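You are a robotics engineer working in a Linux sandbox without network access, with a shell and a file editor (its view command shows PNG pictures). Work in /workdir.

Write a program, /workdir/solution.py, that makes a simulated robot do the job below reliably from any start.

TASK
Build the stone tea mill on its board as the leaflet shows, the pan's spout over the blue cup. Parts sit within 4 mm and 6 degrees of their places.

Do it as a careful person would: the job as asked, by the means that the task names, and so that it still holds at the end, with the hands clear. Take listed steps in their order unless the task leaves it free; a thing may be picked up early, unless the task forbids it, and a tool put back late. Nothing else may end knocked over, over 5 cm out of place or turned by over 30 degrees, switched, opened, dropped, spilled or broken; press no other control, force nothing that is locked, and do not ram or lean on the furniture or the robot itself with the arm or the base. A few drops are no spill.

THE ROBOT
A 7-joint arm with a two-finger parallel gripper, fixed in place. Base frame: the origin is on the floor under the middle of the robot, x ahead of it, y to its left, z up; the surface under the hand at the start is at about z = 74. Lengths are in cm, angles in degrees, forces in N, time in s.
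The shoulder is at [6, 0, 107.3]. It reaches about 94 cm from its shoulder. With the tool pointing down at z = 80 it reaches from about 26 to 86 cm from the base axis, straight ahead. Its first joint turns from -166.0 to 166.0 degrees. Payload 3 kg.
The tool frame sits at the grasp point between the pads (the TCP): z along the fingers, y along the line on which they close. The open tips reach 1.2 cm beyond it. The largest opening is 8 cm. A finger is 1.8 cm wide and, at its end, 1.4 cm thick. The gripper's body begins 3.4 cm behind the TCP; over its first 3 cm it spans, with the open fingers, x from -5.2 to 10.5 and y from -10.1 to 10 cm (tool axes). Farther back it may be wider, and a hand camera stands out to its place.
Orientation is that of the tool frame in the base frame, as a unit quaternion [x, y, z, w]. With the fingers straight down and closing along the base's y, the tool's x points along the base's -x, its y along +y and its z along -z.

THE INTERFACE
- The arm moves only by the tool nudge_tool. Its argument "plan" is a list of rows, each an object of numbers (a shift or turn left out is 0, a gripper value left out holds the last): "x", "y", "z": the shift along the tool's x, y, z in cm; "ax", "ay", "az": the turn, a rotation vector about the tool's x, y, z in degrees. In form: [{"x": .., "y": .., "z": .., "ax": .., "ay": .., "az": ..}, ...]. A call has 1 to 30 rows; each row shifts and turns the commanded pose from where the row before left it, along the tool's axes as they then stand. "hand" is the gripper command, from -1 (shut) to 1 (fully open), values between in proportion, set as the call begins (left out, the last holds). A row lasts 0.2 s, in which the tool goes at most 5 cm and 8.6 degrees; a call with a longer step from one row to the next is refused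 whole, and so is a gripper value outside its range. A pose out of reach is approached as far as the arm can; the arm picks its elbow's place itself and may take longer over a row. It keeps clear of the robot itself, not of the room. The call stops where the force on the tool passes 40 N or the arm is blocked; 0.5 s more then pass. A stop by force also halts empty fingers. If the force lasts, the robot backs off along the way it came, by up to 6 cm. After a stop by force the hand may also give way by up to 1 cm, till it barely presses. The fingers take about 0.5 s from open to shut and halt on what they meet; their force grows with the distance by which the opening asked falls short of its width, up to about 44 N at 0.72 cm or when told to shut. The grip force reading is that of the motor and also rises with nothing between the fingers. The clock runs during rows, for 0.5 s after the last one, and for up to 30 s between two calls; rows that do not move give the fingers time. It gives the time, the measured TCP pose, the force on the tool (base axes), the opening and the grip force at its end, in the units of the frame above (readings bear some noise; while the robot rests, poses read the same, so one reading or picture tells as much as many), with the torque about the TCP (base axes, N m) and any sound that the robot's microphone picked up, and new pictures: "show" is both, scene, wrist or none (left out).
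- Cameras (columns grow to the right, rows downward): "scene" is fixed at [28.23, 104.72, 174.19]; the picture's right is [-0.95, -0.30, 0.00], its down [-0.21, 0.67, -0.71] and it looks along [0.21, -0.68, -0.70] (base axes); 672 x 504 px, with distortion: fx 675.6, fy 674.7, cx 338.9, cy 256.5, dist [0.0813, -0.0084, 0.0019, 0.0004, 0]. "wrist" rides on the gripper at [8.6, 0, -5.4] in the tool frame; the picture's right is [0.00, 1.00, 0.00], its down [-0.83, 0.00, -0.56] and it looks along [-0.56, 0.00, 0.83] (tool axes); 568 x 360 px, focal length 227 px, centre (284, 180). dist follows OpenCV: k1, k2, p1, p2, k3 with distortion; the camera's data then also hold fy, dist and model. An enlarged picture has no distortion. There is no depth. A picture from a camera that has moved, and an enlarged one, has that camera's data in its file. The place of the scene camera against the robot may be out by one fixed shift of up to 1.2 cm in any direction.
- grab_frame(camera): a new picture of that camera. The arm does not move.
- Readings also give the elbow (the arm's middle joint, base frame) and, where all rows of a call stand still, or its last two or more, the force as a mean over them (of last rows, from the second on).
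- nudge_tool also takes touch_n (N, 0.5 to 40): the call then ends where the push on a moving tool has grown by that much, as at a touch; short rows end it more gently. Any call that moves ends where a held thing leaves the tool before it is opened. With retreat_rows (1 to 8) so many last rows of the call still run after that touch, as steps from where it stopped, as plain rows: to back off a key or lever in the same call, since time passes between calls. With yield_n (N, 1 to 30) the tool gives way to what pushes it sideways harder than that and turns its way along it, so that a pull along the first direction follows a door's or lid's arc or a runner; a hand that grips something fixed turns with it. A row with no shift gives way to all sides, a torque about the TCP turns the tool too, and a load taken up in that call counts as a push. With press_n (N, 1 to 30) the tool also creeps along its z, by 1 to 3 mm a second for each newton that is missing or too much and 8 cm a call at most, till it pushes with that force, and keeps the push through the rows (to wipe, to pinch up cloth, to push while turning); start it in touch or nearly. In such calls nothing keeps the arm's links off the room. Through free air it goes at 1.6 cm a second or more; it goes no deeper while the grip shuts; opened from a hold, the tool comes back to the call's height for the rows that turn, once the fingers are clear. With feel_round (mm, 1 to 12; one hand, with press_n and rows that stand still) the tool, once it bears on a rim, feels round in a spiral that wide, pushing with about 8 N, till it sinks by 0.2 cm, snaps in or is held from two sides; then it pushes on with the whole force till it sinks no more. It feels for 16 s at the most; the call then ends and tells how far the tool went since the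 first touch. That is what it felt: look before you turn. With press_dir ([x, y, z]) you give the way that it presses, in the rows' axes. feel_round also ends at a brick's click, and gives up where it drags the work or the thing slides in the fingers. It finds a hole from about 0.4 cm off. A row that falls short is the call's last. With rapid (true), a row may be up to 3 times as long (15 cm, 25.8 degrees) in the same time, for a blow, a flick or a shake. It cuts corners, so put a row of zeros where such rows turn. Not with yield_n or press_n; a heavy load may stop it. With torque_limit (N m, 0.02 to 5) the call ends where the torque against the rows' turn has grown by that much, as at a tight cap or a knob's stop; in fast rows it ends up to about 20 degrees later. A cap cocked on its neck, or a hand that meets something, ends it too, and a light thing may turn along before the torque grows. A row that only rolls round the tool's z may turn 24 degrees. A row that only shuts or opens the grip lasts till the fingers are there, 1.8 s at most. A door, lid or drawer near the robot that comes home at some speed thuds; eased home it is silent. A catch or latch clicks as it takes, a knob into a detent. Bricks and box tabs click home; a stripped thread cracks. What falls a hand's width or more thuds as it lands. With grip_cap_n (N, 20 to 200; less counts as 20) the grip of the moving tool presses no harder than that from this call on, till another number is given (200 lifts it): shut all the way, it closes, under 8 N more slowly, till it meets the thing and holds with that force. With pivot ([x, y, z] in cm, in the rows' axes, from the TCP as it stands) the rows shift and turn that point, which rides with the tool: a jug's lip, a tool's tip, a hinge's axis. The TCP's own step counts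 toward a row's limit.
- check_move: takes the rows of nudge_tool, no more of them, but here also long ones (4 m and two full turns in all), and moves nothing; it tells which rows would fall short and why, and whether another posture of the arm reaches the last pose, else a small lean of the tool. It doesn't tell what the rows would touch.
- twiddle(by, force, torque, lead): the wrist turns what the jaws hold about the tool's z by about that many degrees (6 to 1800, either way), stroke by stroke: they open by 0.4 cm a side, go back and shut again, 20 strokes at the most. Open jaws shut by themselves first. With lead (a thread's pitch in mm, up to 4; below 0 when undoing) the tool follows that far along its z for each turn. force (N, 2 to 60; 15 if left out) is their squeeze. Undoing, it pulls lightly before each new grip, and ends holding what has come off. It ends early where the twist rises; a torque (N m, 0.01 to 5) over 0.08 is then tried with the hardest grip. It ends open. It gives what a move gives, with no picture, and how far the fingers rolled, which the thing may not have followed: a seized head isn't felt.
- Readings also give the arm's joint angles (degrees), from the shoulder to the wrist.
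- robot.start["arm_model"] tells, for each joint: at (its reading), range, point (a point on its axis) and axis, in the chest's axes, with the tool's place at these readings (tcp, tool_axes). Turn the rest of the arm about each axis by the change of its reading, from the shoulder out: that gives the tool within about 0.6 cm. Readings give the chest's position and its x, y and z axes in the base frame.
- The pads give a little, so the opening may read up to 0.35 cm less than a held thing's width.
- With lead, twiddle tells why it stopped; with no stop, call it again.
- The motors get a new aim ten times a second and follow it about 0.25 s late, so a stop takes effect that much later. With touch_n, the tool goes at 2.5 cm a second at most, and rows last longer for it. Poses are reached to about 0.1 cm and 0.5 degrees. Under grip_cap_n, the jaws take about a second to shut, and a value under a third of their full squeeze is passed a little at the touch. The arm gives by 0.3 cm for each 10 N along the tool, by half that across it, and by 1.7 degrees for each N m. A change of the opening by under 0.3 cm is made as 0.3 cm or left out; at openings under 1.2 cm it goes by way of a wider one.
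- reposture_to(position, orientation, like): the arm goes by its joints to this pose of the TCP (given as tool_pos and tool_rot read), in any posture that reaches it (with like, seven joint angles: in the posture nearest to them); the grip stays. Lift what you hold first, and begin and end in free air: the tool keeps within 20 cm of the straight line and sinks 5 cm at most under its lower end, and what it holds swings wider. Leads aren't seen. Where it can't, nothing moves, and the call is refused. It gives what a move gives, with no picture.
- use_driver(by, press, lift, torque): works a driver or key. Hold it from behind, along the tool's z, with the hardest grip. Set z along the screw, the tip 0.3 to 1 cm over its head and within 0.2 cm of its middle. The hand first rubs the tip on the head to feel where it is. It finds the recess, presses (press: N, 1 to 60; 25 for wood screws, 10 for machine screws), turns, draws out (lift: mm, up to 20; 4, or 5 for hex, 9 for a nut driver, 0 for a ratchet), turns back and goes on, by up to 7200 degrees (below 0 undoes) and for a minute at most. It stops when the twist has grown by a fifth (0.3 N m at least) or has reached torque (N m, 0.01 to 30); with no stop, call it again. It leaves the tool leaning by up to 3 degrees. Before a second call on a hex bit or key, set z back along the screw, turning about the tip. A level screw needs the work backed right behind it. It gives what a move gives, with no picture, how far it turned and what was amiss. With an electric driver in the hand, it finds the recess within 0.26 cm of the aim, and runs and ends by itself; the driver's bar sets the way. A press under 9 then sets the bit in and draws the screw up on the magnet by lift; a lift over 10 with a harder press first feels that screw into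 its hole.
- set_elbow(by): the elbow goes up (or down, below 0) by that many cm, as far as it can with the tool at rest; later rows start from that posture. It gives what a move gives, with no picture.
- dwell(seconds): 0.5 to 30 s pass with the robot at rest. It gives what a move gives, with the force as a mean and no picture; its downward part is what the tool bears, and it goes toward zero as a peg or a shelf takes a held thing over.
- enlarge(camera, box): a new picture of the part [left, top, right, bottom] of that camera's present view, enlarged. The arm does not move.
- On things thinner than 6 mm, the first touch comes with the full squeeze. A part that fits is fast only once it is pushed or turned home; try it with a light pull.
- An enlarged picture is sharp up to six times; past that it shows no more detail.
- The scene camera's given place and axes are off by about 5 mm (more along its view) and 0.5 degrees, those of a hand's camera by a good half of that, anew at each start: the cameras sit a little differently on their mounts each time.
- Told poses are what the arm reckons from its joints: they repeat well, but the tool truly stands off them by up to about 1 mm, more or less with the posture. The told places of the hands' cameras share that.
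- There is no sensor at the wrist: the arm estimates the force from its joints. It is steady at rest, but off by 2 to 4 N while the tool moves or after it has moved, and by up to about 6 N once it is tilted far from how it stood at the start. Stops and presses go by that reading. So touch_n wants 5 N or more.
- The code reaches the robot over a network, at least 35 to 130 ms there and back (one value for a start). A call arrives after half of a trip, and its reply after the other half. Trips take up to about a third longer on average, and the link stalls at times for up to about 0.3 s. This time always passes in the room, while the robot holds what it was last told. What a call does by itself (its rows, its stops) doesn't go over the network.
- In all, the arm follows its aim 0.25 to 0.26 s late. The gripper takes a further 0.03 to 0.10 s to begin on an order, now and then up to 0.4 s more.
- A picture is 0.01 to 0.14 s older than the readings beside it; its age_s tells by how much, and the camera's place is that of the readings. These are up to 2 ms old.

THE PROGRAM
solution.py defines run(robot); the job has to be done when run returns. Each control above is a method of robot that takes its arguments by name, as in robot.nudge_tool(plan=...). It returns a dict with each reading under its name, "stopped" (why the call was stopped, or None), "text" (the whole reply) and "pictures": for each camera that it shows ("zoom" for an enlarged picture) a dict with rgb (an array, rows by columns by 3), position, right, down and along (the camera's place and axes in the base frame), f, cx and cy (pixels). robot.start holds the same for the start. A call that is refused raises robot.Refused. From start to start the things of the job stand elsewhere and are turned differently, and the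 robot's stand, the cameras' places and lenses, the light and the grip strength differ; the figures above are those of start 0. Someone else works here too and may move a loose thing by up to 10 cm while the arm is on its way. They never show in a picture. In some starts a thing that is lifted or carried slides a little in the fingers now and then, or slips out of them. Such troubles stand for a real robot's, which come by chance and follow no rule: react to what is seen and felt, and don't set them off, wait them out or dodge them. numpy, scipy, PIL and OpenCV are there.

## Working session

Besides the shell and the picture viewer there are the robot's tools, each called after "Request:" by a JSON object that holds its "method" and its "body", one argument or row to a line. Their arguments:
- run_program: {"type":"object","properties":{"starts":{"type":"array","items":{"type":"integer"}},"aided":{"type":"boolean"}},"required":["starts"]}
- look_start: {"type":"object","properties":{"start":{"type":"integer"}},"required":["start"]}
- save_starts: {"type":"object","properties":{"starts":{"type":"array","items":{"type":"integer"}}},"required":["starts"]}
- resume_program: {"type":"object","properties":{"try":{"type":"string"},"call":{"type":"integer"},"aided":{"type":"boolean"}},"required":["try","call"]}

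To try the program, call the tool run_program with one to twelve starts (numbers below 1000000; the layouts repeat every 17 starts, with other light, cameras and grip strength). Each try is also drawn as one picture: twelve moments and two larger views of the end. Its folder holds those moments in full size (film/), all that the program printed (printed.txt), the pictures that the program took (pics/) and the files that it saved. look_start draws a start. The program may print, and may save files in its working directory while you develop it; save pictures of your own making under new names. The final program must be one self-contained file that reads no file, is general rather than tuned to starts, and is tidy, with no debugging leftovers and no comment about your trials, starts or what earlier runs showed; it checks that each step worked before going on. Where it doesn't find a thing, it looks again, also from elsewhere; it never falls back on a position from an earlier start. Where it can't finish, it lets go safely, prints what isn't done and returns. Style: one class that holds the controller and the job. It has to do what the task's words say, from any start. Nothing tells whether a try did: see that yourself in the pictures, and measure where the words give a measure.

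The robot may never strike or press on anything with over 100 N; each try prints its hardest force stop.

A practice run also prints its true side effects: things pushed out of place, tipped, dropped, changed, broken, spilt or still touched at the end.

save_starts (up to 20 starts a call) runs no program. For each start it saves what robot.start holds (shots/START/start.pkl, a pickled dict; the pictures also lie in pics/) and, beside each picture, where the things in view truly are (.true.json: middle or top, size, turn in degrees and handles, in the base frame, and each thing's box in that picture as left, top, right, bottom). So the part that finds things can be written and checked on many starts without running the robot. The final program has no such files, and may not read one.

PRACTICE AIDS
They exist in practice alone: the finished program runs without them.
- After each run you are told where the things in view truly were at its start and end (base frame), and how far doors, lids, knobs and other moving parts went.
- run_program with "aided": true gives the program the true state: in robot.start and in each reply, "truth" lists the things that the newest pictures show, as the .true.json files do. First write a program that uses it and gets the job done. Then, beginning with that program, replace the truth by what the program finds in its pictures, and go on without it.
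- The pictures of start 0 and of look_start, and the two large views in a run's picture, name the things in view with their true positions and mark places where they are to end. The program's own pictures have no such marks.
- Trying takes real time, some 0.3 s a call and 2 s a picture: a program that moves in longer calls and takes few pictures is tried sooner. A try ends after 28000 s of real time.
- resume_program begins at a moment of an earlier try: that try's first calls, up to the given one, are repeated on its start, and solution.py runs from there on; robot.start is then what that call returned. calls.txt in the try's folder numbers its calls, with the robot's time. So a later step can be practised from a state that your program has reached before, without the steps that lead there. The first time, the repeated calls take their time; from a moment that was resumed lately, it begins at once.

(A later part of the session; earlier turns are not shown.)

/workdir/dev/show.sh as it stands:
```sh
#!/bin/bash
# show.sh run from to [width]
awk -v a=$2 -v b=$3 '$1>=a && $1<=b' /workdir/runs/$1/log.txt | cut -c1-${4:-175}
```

```bash
cd /workdir && dev/show.sh 017_start14 440 600 190
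```

```text
446    fit BOARD q 0.38 n 1283 moved 0.08/0.2 lean 0.0 | vs truth [ 0.01 -0.03  0.05] yaw -0.2 tilt 0
446    fit LEAFLET q 0.74 n 388 moved 0.35/0.1 lean 0.0 | vs truth [-0.03 -0.31  0.15] yaw -0.4 tilt 0
446    fit BRUSH q 0.44 n 1423 moved 0.09/2.3 lean 0.5 | vs truth [-0.02 -0.14  0.01] tilt 0
446    fit HOPPER q 0.56 n 3149 moved 0.11/0.3 lean 0.3 | vs truth [ 0.06 -0.06 -0.13] tilt 0
446    fit HANDLE q 0.48 n 832 moved 0.12/2.4 lean 2.0 | vs truth [ 0.01 -0.15 -0.06] tilt 2
446    fit CRANK q 0.39 n 588 moved 0.15/1.7 lean 3.2 | vs truth [-0.05 -0.14 -0.12] yaw -0.5 tilt 2
446    fit RUNNER q 0.52 n 964 moved 0.14/0.5 lean 0.5 | vs truth [-0.01 -0.12 -0.08] yaw 0.3 tilt 0
446    fit PAN q 0.42 n 2306 moved 0.30/1.0 lean 0.5 | vs truth [ 0.07 -0.05 -0.39] yaw 0.1 tilt 0
446    fit CUP q 0.48 n 1531 moved 0.12/2.5 lean 2.3 | vs truth [ 0.07 -0.11 -0.02] tilt 0
446    mounted 7 lost []
446  work_on pan t=500
446   grasp hopper t=500
448    nudge 1 {'hand': 0.8, 'grip_cap_n': 200} pos [ 22.75  45.36 103.82] F [ 1.4 -2.4 -0.6] w 7.2 0.1 
451    fit HOPPER q 0.77 n 315 moved 0.08/0.2 lean 0.3 | vs truth [ 0.03 -0.11 -0.18] tilt 0
452    nudge 4 {'touch_n': 8} pos [16.01 44.63 95.73] F [-0.8 -0.4  2.1] w 7.2 0.1 
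453    nudge 5 {'touch_n': 8} pos [16.02 44.56 93.34] F [-0.5 -1.2  2.3] w 7.2 0.0 
454    fit HOPPER q 0.62 n 296 moved 0.04/0.1 lean 0.4 | vs truth [ 0.05 -0.12 -0.14] tilt 0
455    nudge 1 {'hand': -1.0, 'grip_cap_n': 25} pos [16.02 44.56 93.34] F [-0.6 -1.1  2.2] w 5.59 24.1 
456    fit HOPPER q 0.63 n 311 moved 0.01/0.3 lean 0.3 | vs truth [-0.05 -0.16 -0.12] tilt 0
456    hold (0, 0, 3.1) polar [77. 46. 93. -2. -0. -1.]
458   fit HOPPER q 0.64 n 311 moved 0.00/0.1 lean 0.4 | vs truth [ 0.02 -0.19 -0.1 ] tilt 0
458   set_down t=514
461    fit HOPPER q 0.60 n 310 moved 0.04/0.5 lean 0.6 | vs truth [ 0.05 -0.14 -0.15] tilt 0
462    nudge 10 {'touch_n': 6} pos [46.3  33.41 76.93] F [1.5 0.1 2.2] w 5.59 23.6 stopped in row 10: the force on the tool changed by as much 
463    nudge 1 {'hand': 0.8, 'grip_cap_n': 200} pos [46.3  33.41 76.93] F [1.5 0.2 1.8] w 7.18 0.1 
465    fit HOPPER q 0.79 n 318 moved 0.15/0.1 lean 0.1 | vs truth [ 0.04 -0.18 -0.16] tilt 0
465  work_on pan t=526
465   grasp crank arm t=526
467    nudge 1 {'hand': -0.1, 'grip_cap_n': 200} pos [46.29 33.33 80.99] F [ 1.7 -1.1 -0.6] w 3.59 0.0 
470    fit CRANK q 0.71 n 36 moved 0.07/0.5 lean 3.1 | vs truth [-0.1  -0.1  -0.08] yaw -0.0 tilt 2
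471    nudge 4 {'touch_n': 8} pos [10.52 38.91 91.58] F [ 1.5 -1.9  4.9] w 3.59 0.0 
472    nudge 3 {'touch_n': 8} pos [10.51 39.23 90.23] F [ 0.1 -0.4  3.6] w 3.59 0.1 
473    fit CRANK q 0.74 n 44 moved 0.13/1.4 lean 3.9 | vs truth [-0.11 -0.1  -0.02] yaw 0.2 tilt 2
474    nudge 1 {'hand': -1.0, 'grip_cap_n': 200} pos [10.52 39.22 90.23] F [ 0.2 -0.4  3.9] w 2.17 31.9 
475    fit CRANK q 0.27 n 112 moved 0.44/1.5 lean 5.3 | vs truth [ 0.19  0.27 -0.1 ] yaw 0.7 tilt 2
475    fit CRANK q 0.27 n 112 moved 0.48/2.9 lean 6.6 | vs truth [ 0.15  0.23 -0.32] yaw 0.9 tilt 2
475    fit CRANK q 0.29 n 112 moved 0.31/1.7 lean 11.9 | vs truth [-0.32 -0.24 -0.11] yaw 1.2 tilt 2
475    fit CRANK q 0.22 n 112 moved 0.46/1.8 lean 11.9 | vs truth [-0.05  0.13 -1.02] yaw 1.7 tilt 2
475    fit CRANK q 0.24 n 102 moved 0.35/0.7 lean 17.2 | vs truth [0.3  0.3  0.58] yaw 1.0 tilt 2
475    fit CRANK q 0.28 n 122 moved 0.27/0.7 lean 18.1 | vs truth [ 0.17  0.24 -0.07] yaw 1.3 tilt 2
475    fit CRANK q 0.29 n 102 moved 0.51/1.9 lean 26.3 | vs truth [-0.66 -0.55 -0.27] yaw 1.4 tilt 2
475    fit CRANK q 0.21 n 122 moved 0.38/1.2 lean 27.6 | vs truth [-0.8  -0.61 -1.27] yaw 2.2 tilt 2
475    fit CRANK q 0.22 n 102 moved 0.35/0.9 lean 32.1 | vs truth [0.33 0.27 1.26] yaw 0.3 tilt 2
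475    fit CRANK q 0.20 n 122 moved 0.21/0.9 lean 31.8 | vs truth [0.18 0.21 0.4 ] yaw 0.8 tilt 2
475    hold (0, 0, 1.5) polar [ 83.  39.  90. 140.  -2.  43.]
475  PRINT pan: it is not in the fingers as it was
475  review [11.95 40.46 89.18] t=538
496   fit BOARD q 0.43 n 1437 moved 0.10/0.3 lean 0.0 | vs truth [ 0.08 -0.05  0.07] yaw 0.1 tilt 0
496   fit LEAFLET q 0.62 n 254 moved 0.24/0.2 lean 0.0 | vs truth [-0.   -0.28  0.18] yaw -0.6 tilt 0
496   fit BRUSH q 0.44 n 924 moved 0.06/0.4 lean 0.4 | vs truth [ 0.   -0.12  0.17] tilt 0
496   fit HANDLE q 0.07 n 828 moved 0.13/0.9 lean 1.9 | vs truth [ -7.07  -6.   -12.65] tilt 76
496   fit RUNNER q 0.38 n 2168 moved 0.37/0.6 lean 0.1 | vs truth [-0.02 -0.03  0.09] yaw 0.2 tilt 0
496   fit BED q 0.47 n 1175 moved 0.27/3.5 lean 0.7 | vs truth [ 0.01 -0.12  0.18] tilt 0
496   fit PAN q 0.40 n 2398 moved 0.17/1.5 lean 1.6 | vs truth [ 0.06 -0.07 -0.22] yaw -0.7 tilt 0
496   fit CUP q 0.50 n 1373 moved 0.16/4.0 lean 3.9 | vs truth [ 0.09 -0.01  0.08] tilt 0
496   fit SEAT q 0.10 n 1667 moved 0.43/4.0 lean 4.0 | vs truth [ 0.   -0.13  0.46] yaw -179.8 tilt 0
496   fit LEG q 0.42 n 626 moved 0.15/2.8 lean 2.7 | vs truth [-0.06 -0.2   0.15] tilt 0
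496   fit LEG q 0.38 n 634 moved 0.24/2.1 lean 2.1 | vs truth [ 0.05 -0.17  0.29] tilt 0
496   fit LEG q 0.68 n 111 moved 0.21/3.0 lean 3.0 | vs truth [ 0.18 -0.01  0.01] tilt 0
496   fit LEG q 0.41 n 126 moved 0.12/1.1 lean 1.1 | vs truth [-0.   -0.01  0.19] tilt 0
496   find_tumbled crank handle [11.95 40.46 86.28] t=560
496    search HANDLE q 0.13 tint 0.42 merit 0.09 [-13.23  17.71  74.47] yaw -132 lean 76 | vs truth [-30.73 -27.39 -29.43] tilt 76 2s
496    fit HANDLE q 0.13 n 225 moved 0.97/3.0 lean 74.3 | vs truth [-31.26 -27.97 -30.  ] tilt 76
496   find_tumbled seat [11.95 40.46 86.28] t=560
496    search SEAT q 0.18 tint 0.54 merit 0.13 [37.   18.56 75.84] yaw -68 lean 170 | vs truth [ 21.1  -25.84  -8.36] yaw 156.5 tilt 0 3s
496    fit SEAT q 0.17 n 1015 moved 0.52/3.8 lean 172.1 | vs truth [ 21.32 -25.66  -8.79] yaw 132.6 tilt 0
496   mounted 4 lost ['crank handle', 'seat']
496  work_on leg 2 t=560
496   set_down t=560
499    fit CRANK q 0.46 n 112 moved 1.08/4.4 lean 4.0 | vs truth [ 0.04 -0.04 -0.22] yaw 0.5 tilt 27
499    fit CRANK q 0.46 n 112 moved 0.40/4.0 lean 3.5 | vs truth [ 0.04 -0.03 -0.24] yaw 0.4 tilt 27
499    fit CRANK q 0.50 n 112 moved 0.67/3.2 lean 17.6 | vs truth [-0.   -0.11 -0.25] yaw 0.1 tilt 27
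499    fit CRANK q 0.51 n 112 moved 0.03/1.4 lean 15.4 | vs truth [ 0.01 -0.09 -0.31] yaw 0.1 tilt 27
499    fit CRANK q 0.44 n 122 moved 1.09/8.0 lean 7.5 | vs truth [ 0.03 -0.04  0.23] yaw 0.2 tilt 27
499    fit CRANK q 0.43 n 122 moved 0.56/8.8 lean 6.7 | vs truth [ 0.03 -0.06 -0.05] yaw 0.0 tilt 27
499    fit CRANK q 0.37 n 102 moved 0.72/7.5 lean 22.1 | vs truth [ 0.02 -0.04  1.01] yaw 0.4 tilt 27
499    fit CRANK q 0.51 n 112 moved 0.48/6.4 lean 23.3 | vs truth [-0.04 -0.16 -0.09] yaw 0.2 tilt 27
499    fit CRANK q 0.33 n 110 moved 0.18/4.7 lean 34.8 | vs truth [-0.26 -0.46  2.14] yaw 0.3 tilt 27
499    fit CRANK q 0.33 n 115 moved 0.30/1.8 lean 30.6 | vs truth [-0.2  -0.4   1.38] yaw 0.1 tilt 27
500    nudge 8 {'touch_n': 6} pos [ 5.74 64.14 77.04] F [ 0.6  1.  -0.1] w 2.17 32.2 
501    nudge 1 {'hand': -0.1, 'grip_cap_n': 200} pos [ 5.72 64.13 77.07] F [ 0.8  2.4 -0.2] w 3.55 0.0 
503    fit CRANK q 0.62 n 112 moved 0.27/1.6 lean 10.6 | vs truth [-0.11 -0.23  0.45] yaw 0.4 tilt 0
503  work_on leg 2 t=578
503   grasp runner stone t=578
505    nudge 1 {'hand': 0.07, 'grip_cap_n': 200} pos [ 5.64 63.95 79.43] F [ 0.6  2.8 -1. ] w 4.26 0.2 
508    fit RUNNER q 0.69 n 199 moved 0.07/0.0 lean 0.1 | vs truth [ 0.04 -0.06  0.08] yaw 0.2 tilt 0
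509    nudge 4 {'touch_n': 8} pos [14.38 42.02 93.57] F [ 1.2 -2.   3.1] w 4.26 0.1 
510    nudge 5 {'touch_n': 8} pos [14.36 41.96 91.22] F [ 0.9 -1.7  2.6] w 4.26 0.1 
511    fit RUNNER q 0.61 n 153 moved 0.02/0.0 lean 0.1 | vs truth [ 0.03 -0.07  0.07] yaw 0.2 tilt 0
512    nudge 1 {'hand': -1.0, 'grip_cap_n': 200} pos [14.35 41.96 91.25] F [ 0.5 -0.8  2.1] w 3.27 31.7 
513    fit RUNNER q 0.64 n 153 moved 0.09/0.4 lean 0.3 | vs truth [ 0.09 -0.12  0.07] yaw 0.3 tilt 0
513    hold (0, 2.8, 3.9) polar [79. 43. 91. 67.  0. -0.]
515   fit RUNNER q 0.68 n 152 moved 0.05/0.2 lean 0.7 | vs truth [ 0.04 -0.13  0.08] yaw 0.2 tilt 0
515   set_down t=590
518    fit RUNNER q 0.76 n 152 moved 0.01/0.2 lean 0.3 | vs truth [ 0.03 -0.12  0.13] yaw -0.1 tilt 0
519    nudge 10 {'touch_n': 6} pos [17.31 64.21 77.92] F [ 0.4  0.1 -1.4] w 3.27 31.0 stopped in row 10: the force on the tool changed by as much 
520    nudge 1 {'hand': 0.07, 'grip_cap_n': 200} pos [17.32 64.19 77.94] F [ 1.4 -0.1  2.7] w 4.28 0.0 
522    fit RUNNER q 0.77 n 199 moved 0.05/0.0 lean 0.0 | vs truth [-0.02 -0.11  0.11] yaw -0.2 tilt 0
522  work_on leg 2 t=602
522   grasp bed stone t=602
524    nudge 1 {'hand': 0.15, 'grip_cap_n': 200} pos [17.3  64.14 81.67] F [ 1.4 -1.5 -0.4] w 4.58 0.0 
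527    fit BED q 0.80 n 282 moved 0.09/0.5 lean 0.5 | vs truth [-0.   -0.03  0.09] tilt 0
528    nudge 4 {'touch_n': 8} pos [15.93 44.38 91.86] F [ 1.9 -0.8  3.3] w 4.58 0.1 
529    nudge 6 {'touch_n': 8} pos [15.86 44.28 88.91] F [ 3.6 -1.   3.1] w 4.58 0.1 
530    fit BED q 0.62 n 226 moved 0.06/0.2 lean 0.6 | vs truth [ 0.   -0.09  0.11] tilt 0
531    nudge 1 {'hand': -1.0, 'grip_cap_n': 200} pos [15.86 44.28 88.92] F [ 3.4 -1.3  3.4] w 2.68 32.1 
532    fit BED q 0.67 n 230 moved 0.03/0.1 lean 0.6 | vs truth [-0.02 -0.11  0.07] tilt 0
532    hold (0, 0, 4.75) polar [77. 45. 89. 11.  0. -0.]
534   fit BED q 0.55 n 230 moved 0.02/0.5 lean 0.5 | vs truth [ 0.02 -0.09  0.06] tilt 0
534   set_down t=612
537    fit BED q 0.61 n 230 moved 0.02/0.5 lean 0.6 | vs truth [-0.02 -0.13 -0.01] tilt 1
538    nudge 10 {'touch_n': 6} pos [34.56 50.97 78.74] F [ 2.8 -0.8 -3.5] w 2.7 31.9 stopped in row 10: the force on the tool changed by as much 
539    nudge 1 {'hand': 0.15, 'grip_cap_n': 200} pos [34.56 50.99 78.76] F [ 2.8 -1.1  1.6] w 4.6 0.0 
541    fit BED q 0.75 n 282 moved 0.04/0.1 lean 0.1 | vs truth [-0.01 -0.07  0.  ] tilt 0
541  work_on leg 2 t=623
541   grasp pan t=623
543    nudge 1 {'hand': -0.55, 'grip_cap_n': 200} pos [34.54 50.97 83.11] F [ 0.4 -2.1  1. ] w 1.79 0.0 
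546    fit PAN q 0.54 n 318 moved 0.23/1.5 lean 0.2 | vs truth [-0.02 -0.16 -0.03] yaw -0.4 tilt 0
547    nudge 3 {'touch_n': 8} pos [10.42 48.16 87.89] F [2.1 0.5 1.7] w 1.79 0.0 
548    nudge 5 {'touch_n': 8} pos [10.41 48.16 85.85] F [ 0.8 -1.6  1.3] w 1.79 0.1 
549    fit PAN q 0.64 n 192 moved 0.03/0.1 lean 0.3 | vs truth [-0.04 -0.17 -0.  ] yaw -0.4 tilt 0
550    nudge 1 {'hand': -1.0, 'grip_cap_n': 200} pos [10.43 48.15 85.85] F [ 0.9 -1.6  1.5] w 0.36 32.5 
551    fit PAN q 0.66 n 179 moved 0.04/0.1 lean 0.4 | vs truth [-0.07 -0.15 -0.01] yaw -0.4 tilt 0
551    hold (0, 6.68, 2.05) polar [ 85.  48.  86. -29.   0.  -0.]
553   fit PAN q 0.70 n 186 moved 0.01/0.5 lean 0.6 | vs truth [-0.09 -0.12 -0.03] yaw -0.4 tilt 0
553   set_down t=634
553  PRINT leg 2: out of reach
553  review [16.92 43.28 87.94] t=634
573   find_tumbled crank handle [16.92 43.28 77.4 ] t=650
573    search HANDLE q 0.26 tint 0.39 merit 0.16 [ 5.8  64.52 77.62] yaw 137 lean 158 | vs truth [0.   0.42 0.82] tilt 0 2s
573    fit HANDLE q 0.23 n 334 moved 0.11/0.7 lean 158.8 | vs truth [0.   0.44 0.71] tilt 0
573   find_tumbled seat [16.92 43.28 77.4 ] t=650
573    search SEAT q 0.23 tint 0.39 merit 0.14 [13.29 44.64 78.74] yaw 26 lean 177 | vs truth [-2.61  0.24 -5.46] yaw -109.5 tilt 0 5s
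573    fit SEAT q 0.18 n 2018 moved 0.03/0.6 lean 178.0 | vs truth [-2.58  0.22 -5.46] yaw -125.9 tilt 0
573   fit BOARD q 0.24 n 1766 moved 0.07/0.2 lean 0.0 | vs truth [ 0.01 -0.02  0.01] yaw -0.1 tilt 0
573   search BOARD q 0.31 tint 0.33 merit 0.18 [20.01 40.19 75.22] yaw -45 lean 0 | vs truth [ 0.01 -0.01  0.02] yaw -0.2 tilt 0 3s
573   fit LEAFLET q 0.35 n 92 moved 0.24/0.1 lean 0.0 | vs truth [ 0.12 -0.09 -0.01] yaw -0.5 tilt 0
573   fit BRUSH q 0.22 n 706 moved 0.12/0.8 lean 0.8 | vs truth [-0.01 -0.13  0.01] tilt 0
573   fit RUNNER q 0.39 n 1189 moved 0.15/0.4 lean 0.4 | vs truth [ 0.04 -0.04  0.2 ] yaw -0.2 tilt 0
573   fit BED q 0.26 n 1108 moved 0.04/2.1 lean 0.3 | vs truth [-0.   -0.03  0.  ] tilt 0
573   fit CUP q 0.29 n 2170 moved 0.26/2.6 lean 2.6 | vs truth [-0.09 -0.01  0.04] tilt 0
573   fit LEG q 0.30 n 1458 moved 0.20/2.7 lean 0.1 | vs truth [-0.03 -0.06  0.01] tilt 0
573   fit LEG q 0.22 n 1820 moved 0.17/0.2 lean 0.1 | vs truth [ 0.   -0.08 -0.01] tilt 0
573   fit LEG q 0.20 n 1590 moved 0.20/3.1 lean 0.0 | vs truth [-0.01 -0.06  0.04] tilt 0
573   fit LEG q 0.15 n 1551 moved 0.10/0.4 lean 0.4 | vs truth [-0.06 -0.01 -0.05] tilt 0
573   find_tumbled crank handle [16.92 43.28 77.4 ] t=650
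573    search HANDLE q 0.22 tint 0.40 merit 0.14 [ 5.64 65.07 77.35] yaw -157 lean 107 | vs truth [-0.16  0.97  0.55] tilt 0 2s
573    fit HANDLE q 0.20 n 457 moved 0.16/3.0 lean 105.7 | vs truth [-0.17  1.11  0.48] tilt 0
573   find_tumbled seat [16.92 43.28 77.4 ] t=650
573    search SEAT q 0.16 tint 0.34 merit 0.09 [13.3  44.3  78.77] yaw -46 lean 150 | vs truth [-2.6  -0.1  -5.43] yaw 179.0 tilt 0 5s
573    fit SEAT q 0.11 n 2453 moved 0.04/0.3 lean 150.0 | vs truth [-2.61 -0.07 -5.41] yaw 178.0 tilt 0
573   find_tumbled brush [16.92 43.28 77.4 ] t=650
573    search BRUSH q 0.23 tint 0.35 merit 0.13 [ 4.53 62.56 75.05] yaw 83 lean 111 | vs truth [-25.47  26.36  -4.95] tilt 0 2s
573    fit BRUSH q 0.14 n 460 moved 0.26/11.8 lean 115.5 | vs truth [-25.24  26.24  -5.02] tilt 0
573   find_tumbled bed stone [16.92 43.28 77.4 ] t=650
573    search BED q 0.23 tint 0.37 merit 0.14 [-5.34 29.6  78.8 ] yaw 176 lean 97 | vs truth [-39.94 -21.4    1.9 ] tilt 0 2s
573    fit BED q 0.21 n 312 moved 0.08/0.5 lean 97.6 | vs truth [-39.87 -21.35   1.9 ] tilt 0
573   find_tumbled cup [16.92 43.28 77.4 ] t=650
573    search CUP q 0.33 tint 0.39 merit 0.20 [23.67 37.   77.86] yaw 95 lean 13 | vs truth [0.07 0.4  0.46] tilt 0 3s
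573    fit CUP q 0.24 n 2389 moved 0.40/8.5 lean 5.5 | vs truth [-0.04  0.13  0.18] tilt 0
573   find_tumbled leg 4 [16.92 43.28 77.4 ] t=650
573    search LEG q 0.14 tint 0.32 merit 0.08 [ 5.17 58.21 77.41] yaw 28 lean 135 | vs truth [-10.83   8.21  -1.99] tilt 0 2s
573    fit LEG q 0.08 n 952 moved 0.45/3.1 lean 133.2 | vs truth [-10.95   8.6   -2.14] tilt 0
573   find_tumbled leg 3 [16.92 43.28 77.4 ] t=650
573    search LEG q 0.13 tint 0.32 merit 0.07 [ 5.14 58.33 77.27] yaw 76 lean 135 | vs truth [-10.86   8.33  -2.13] tilt 0 2s
573    fit LEG q 0.08 n 950 moved 0.17/5.2 lean 133.5 | vs truth [-10.87   8.36  -1.96] tilt 0
573   find_tumbled leg 2 [16.92 43.28 77.4 ] t=650
573    search LEG q 0.13 tint 0.32 merit 0.08 [ 4.87 60.54 75.67] yaw -167 lean 118 | vs truth [-11.13  10.54  -3.73] tilt 0 2s
573    fit LEG q 0.10 n 829 moved 0.26/10.6 lean 114.9 | vs truth [-11.04  10.64  -3.5 ] tilt 0
573   find_tumbled leg 1 [16.92 43.28 77.4 ] t=650
573    search LEG q 0.13 tint 0.28 merit 0.07 [ 5.41 58.45 77.28] yaw 68 lean 47 | vs truth [-10.59   8.45  -2.12] tilt 0 2s
573    fit LEG q 0.09 n 978 moved 0.80/6.4 lean 44.4 | vs truth [-10.8    8.77  -2.83] tilt 0
573   mounted 0 lost ['crank handle', 'seat', 'brush', 'bed stone', 'cup', 'leg 4', 'leg 3', 'leg 2', 'leg 1']
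573  seek leg 1 t=650
573   review [21.47 44.31 79.42] t=650
594    find_tumbled crank handle [21.47 44.31 77.4 ] t=701
594     search HANDLE q 0.33 tint 0.45 merit 0.22 [ 5.72 64.5  77.61] yaw -54 lean 157 | vs truth [-0.08  0.4   0.81] tilt 0 2s
594     fit HANDLE q 0.31 n 286 moved 0.04/1.2 lean 155.9 | vs truth [-0.08  0.43  0.84] tilt 0
594    find_tumbled seat [21.47 44.31 77.4 ] t=701
594     search SEAT q 0.13 tint 0.35 merit 0.08 [12.25 46.18 81.06] yaw 165 lean 109 | vs truth [-3.65  1.78 -3.14] yaw 30.3 tilt 0 5s
594     fit SEAT q 0.09 n 2251 moved 0.07/0.2 lean 109.3 | vs truth [-3.61  1.8  -3.19] yaw 30.1 tilt 0
594    find_tumbled brush [21.47 44.31 77.4 ] t=701
594     search BRUSH q 0.16 tint 0.24 merit 0.08 [ 4.02 57.48 79.29] yaw 15 lean 148 | vs truth [-25.98  21.28  -0.71] tilt 0 3s
594     fit BRUSH q 0.15 n 520 moved 0.19/0.2 lean 148.4 | vs truth [-25.94  21.2   -0.54] tilt 0
594    find_tumbled bed stone [21.47 44.31 77.4 ] t=701
594     search BED q 0.27 tint 0.34 merit 0.16 [43.39 65.27 89.34] yaw -67 lean 113 | vs truth [ 8.79 14.27 12.44] tilt 0 3s
594     fit BED q 0.25 n 167 moved 0.04/1.8 lean 112.8 | vs truth [ 8.83 14.29 12.43] tilt 0
594    find_tumbled cup [21.47 44.31 77.4 ] t=701
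594     search CUP q 0.24 tint 0.41 merit 0.15 [23.66 36.45 78.81] yaw -154 lean 143 | vs truth [ 0.06 -0.15  1.41] tilt 0 3s
594     fit CUP q 0.15 n 1546 moved 0.06/1.6 lean 143.7 | vs truth [ 0.07 -0.22  1.4 ] tilt 0
594    find_tumbled leg 4 [21.47 44.31 77.4 ] t=701
594     search LEG q 0.16 tint 0.25 merit 0.08 [35.84 51.31 76.72] yaw -65 lean 50 | vs truth [14.24  7.01 -2.68] tilt 0 3s
594     fit LEG q 0.13 n 1556 moved 0.35/1.6 lean 51.4 | vs truth [14.53  7.03 -2.88] tilt 0
594    find_tumbled leg 3 [21.47 44.31 77.4 ] t=701
594     search LEG q 0.14 tint 0.27 merit 0.07 [35.82 50.81 77.3 ] yaw 109 lean 32 | vs truth [14.22  6.51 -2.1 ] tilt 0 3s
594     fit LEG q 0.11 n 1404 moved 0.28/0.7 lean 32.4 | vs truth [14.42  6.48 -2.3 ] tilt 0
594    find_tumbled leg 2 [21.47 44.31 77.4 ] t=701
594     search LEG q 0.16 tint 0.24 merit 0.08 [34.53 51.07 79.63] yaw 96 lean 4 | vs truth [12.93  6.77  0.23] tilt 0 3s
594     fit LEG q 0.17 n 1202 moved 0.54/2.6 lean 4.0 | vs truth [12.92  6.62  0.75] tilt 0
594    find_tumbled leg 1 [21.47 44.31 77.4 ] t=701
594     search LEG q 0.16 tint 0.26 merit 0.08 [36.44 50.71 76.83] yaw -68 lean 118 | vs truth [14.84  6.41 -2.57] tilt 0 3s
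594     fit LEG q 0.13 n 1509 moved 0.06/5.9 lean 118.4 | vs truth [14.87  6.37 -2.54] tilt 0
594    fit BOARD q 0.14 n 4223 moved 0.03/0.0 lean 0.0 | vs truth [-0.01 -0.03  0.  ] yaw -0.2 tilt 0
594    search BOARD q 0.19 tint 0.30 merit 0.10 [19.98 40.18 75.18] yaw -45 lean 0 | vs truth [-0.02 -0.02 -0.02] yaw -0.4 tilt 0 3s
594    fit LEAFLET q 0.27 n 158 moved 0.10/0.2 lean 0.0 | vs truth [ 0.05 -0.15 -0.03] yaw -0.7 tilt 0
594    search LEAFLET q 0.21 tint 0.18 merit 0.09 [51.19 62.3  87.24] yaw -41 lean 0 | vs truth [ 0.39  0.9  -0.06] yaw 3.2 tilt 0 0s
594    fit RUNNER q 0.39 n 1231 moved 0.12/0.8 lean 0.8 | vs truth [ 0.   -0.09  0.18] yaw -0.3 tilt 0
594    find_tumbled crank handle [21.47 44.31 77.4 ] t=701
594     search HANDLE q 0.33 tint 0.45 merit 0.22 [ 5.74 64.2  77.74] yaw -2 lean 165 | vs truth [-0.06  0.1   0.94] tilt 0 2s
594     fit HANDLE q 0.31 n 273 moved 0.35/7.9 lean 156.9 | vs truth [-0.08  0.43  0.81] tilt 0
594    find_tumbled seat [21.47 44.31 77.4 ] t=701
594     search SEAT q 0.18 tint 0.35 merit 0.10 [13.9  46.75 81.29] yaw -23 lean 111 | vs truth [-2.    2.35 -2.91] yaw -157.9 tilt 0 5s
594     fit SEAT q 0.12 n 1956 moved 0.09/1.3 lean 112.6 | vs truth [-2.01  2.28 -2.86] yaw -157.6 tilt 0
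594    find_tumbled brush [21.47 44.31 77.4 ] t=701
594     search BRUSH q 0.14 tint 0.29 merit 0.08 [ 7.22 58.65 78.04] yaw 107 lean 126 | vs truth [-22.78  22.45  -1.96] tilt 0 3s
594     fit BRUSH q 0.13 n 545 moved 0.26/2.1 lean 126.8 | vs truth [-22.75  22.66  -2.1 ] tilt 0
594    find_tumbled bed stone [21.47 44.31 77.4 ] t=701
594     search BED q 0.42 tint 0.34 merit 0.25 [34.57 50.91 77.01] yaw 117 lean 0 | vs truth [-0.03 -0.09  0.11] tilt 0 3s
594     fit BED q 0.38 n 2106 moved 0.00/1.1 lean 0.4 | vs truth [-0.02 -0.09  0.11] tilt 0
594    find_tumbled cup [21.47 44.31 77.4 ] t=701
594     search CUP q 0.25 tint 0.44 merit 0.16 [23.48 36.58 78.76] yaw -120 lean 142 | vs truth [-0.12 -0.02  1.36] tilt 0 4s
594     fit CUP q 0.16 n 1502 moved 0.20/4.2 lean 138.4 | vs truth [-0.19 -0.01  1.17] tilt 0
594    find_tumbled leg 4 [21.47 44.31 77.4 ] t=701
594     search LEG q 0.20 tint 0.27 merit 0.10 [36.36 51.32 76.33] yaw -30 lean 127 | vs truth [14.76  7.02 -3.07] tilt 0 3s
594     fit LEG q 0.13 n 1510 moved 0.17/5.7 lean 127.9 | vs truth [14.63  7.02 -2.96] tilt 0
594    find_tumbled leg 3 [21.47 44.31 77.4 ] t=701
594     search LEG q 0.18 tint 0.25 merit 0.09 [36.32 51.1  76.43] yaw -39 lean 53 | vs truth [14.72  6.8  -2.97] tilt 0 3s
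594     fit LEG q 0.14 n 1496 moved 0.27/5.9 lean 51.6 | vs truth [14.59  7.03 -2.94] tilt 0
594    find_tumbled leg 2 [21.47 44.31 77.4 ] t=701
594     search LEG q 0.14 tint 0.27 merit 0.07 [36.37 51.35 76.25] yaw 116 lean 126 | vs truth [14.77  7.05 -3.15] tilt 0 3s
594     fit LEG q 0.13 n 1507 moved 0.07/1.0 lean 126.7 | vs truth [14.83  7.03 -3.11] tilt 0
594    find_tumbled leg 1 [21.47 44.31 77.4 ] t=701
594     search LEG q 0.17 tint 0.26 merit 0.08 [36.22 51.32 76.42] yaw -63 lean 52 | vs truth [14.62  7.02 -2.98] tilt 0 3s
594     fit LEG q 0.14 n 1502 moved 0.07/0.7 lean 51.5 | vs truth [14.57  7.03 -2.93] tilt 0
594    mounted 0 lost ['crank handle', 'seat', 'brush', 'bed stone', 'cup', 'leg 4', 'leg 3', 'leg 2', 'leg 1']
594   review [16.22 42.08 74.  ] t=701
```

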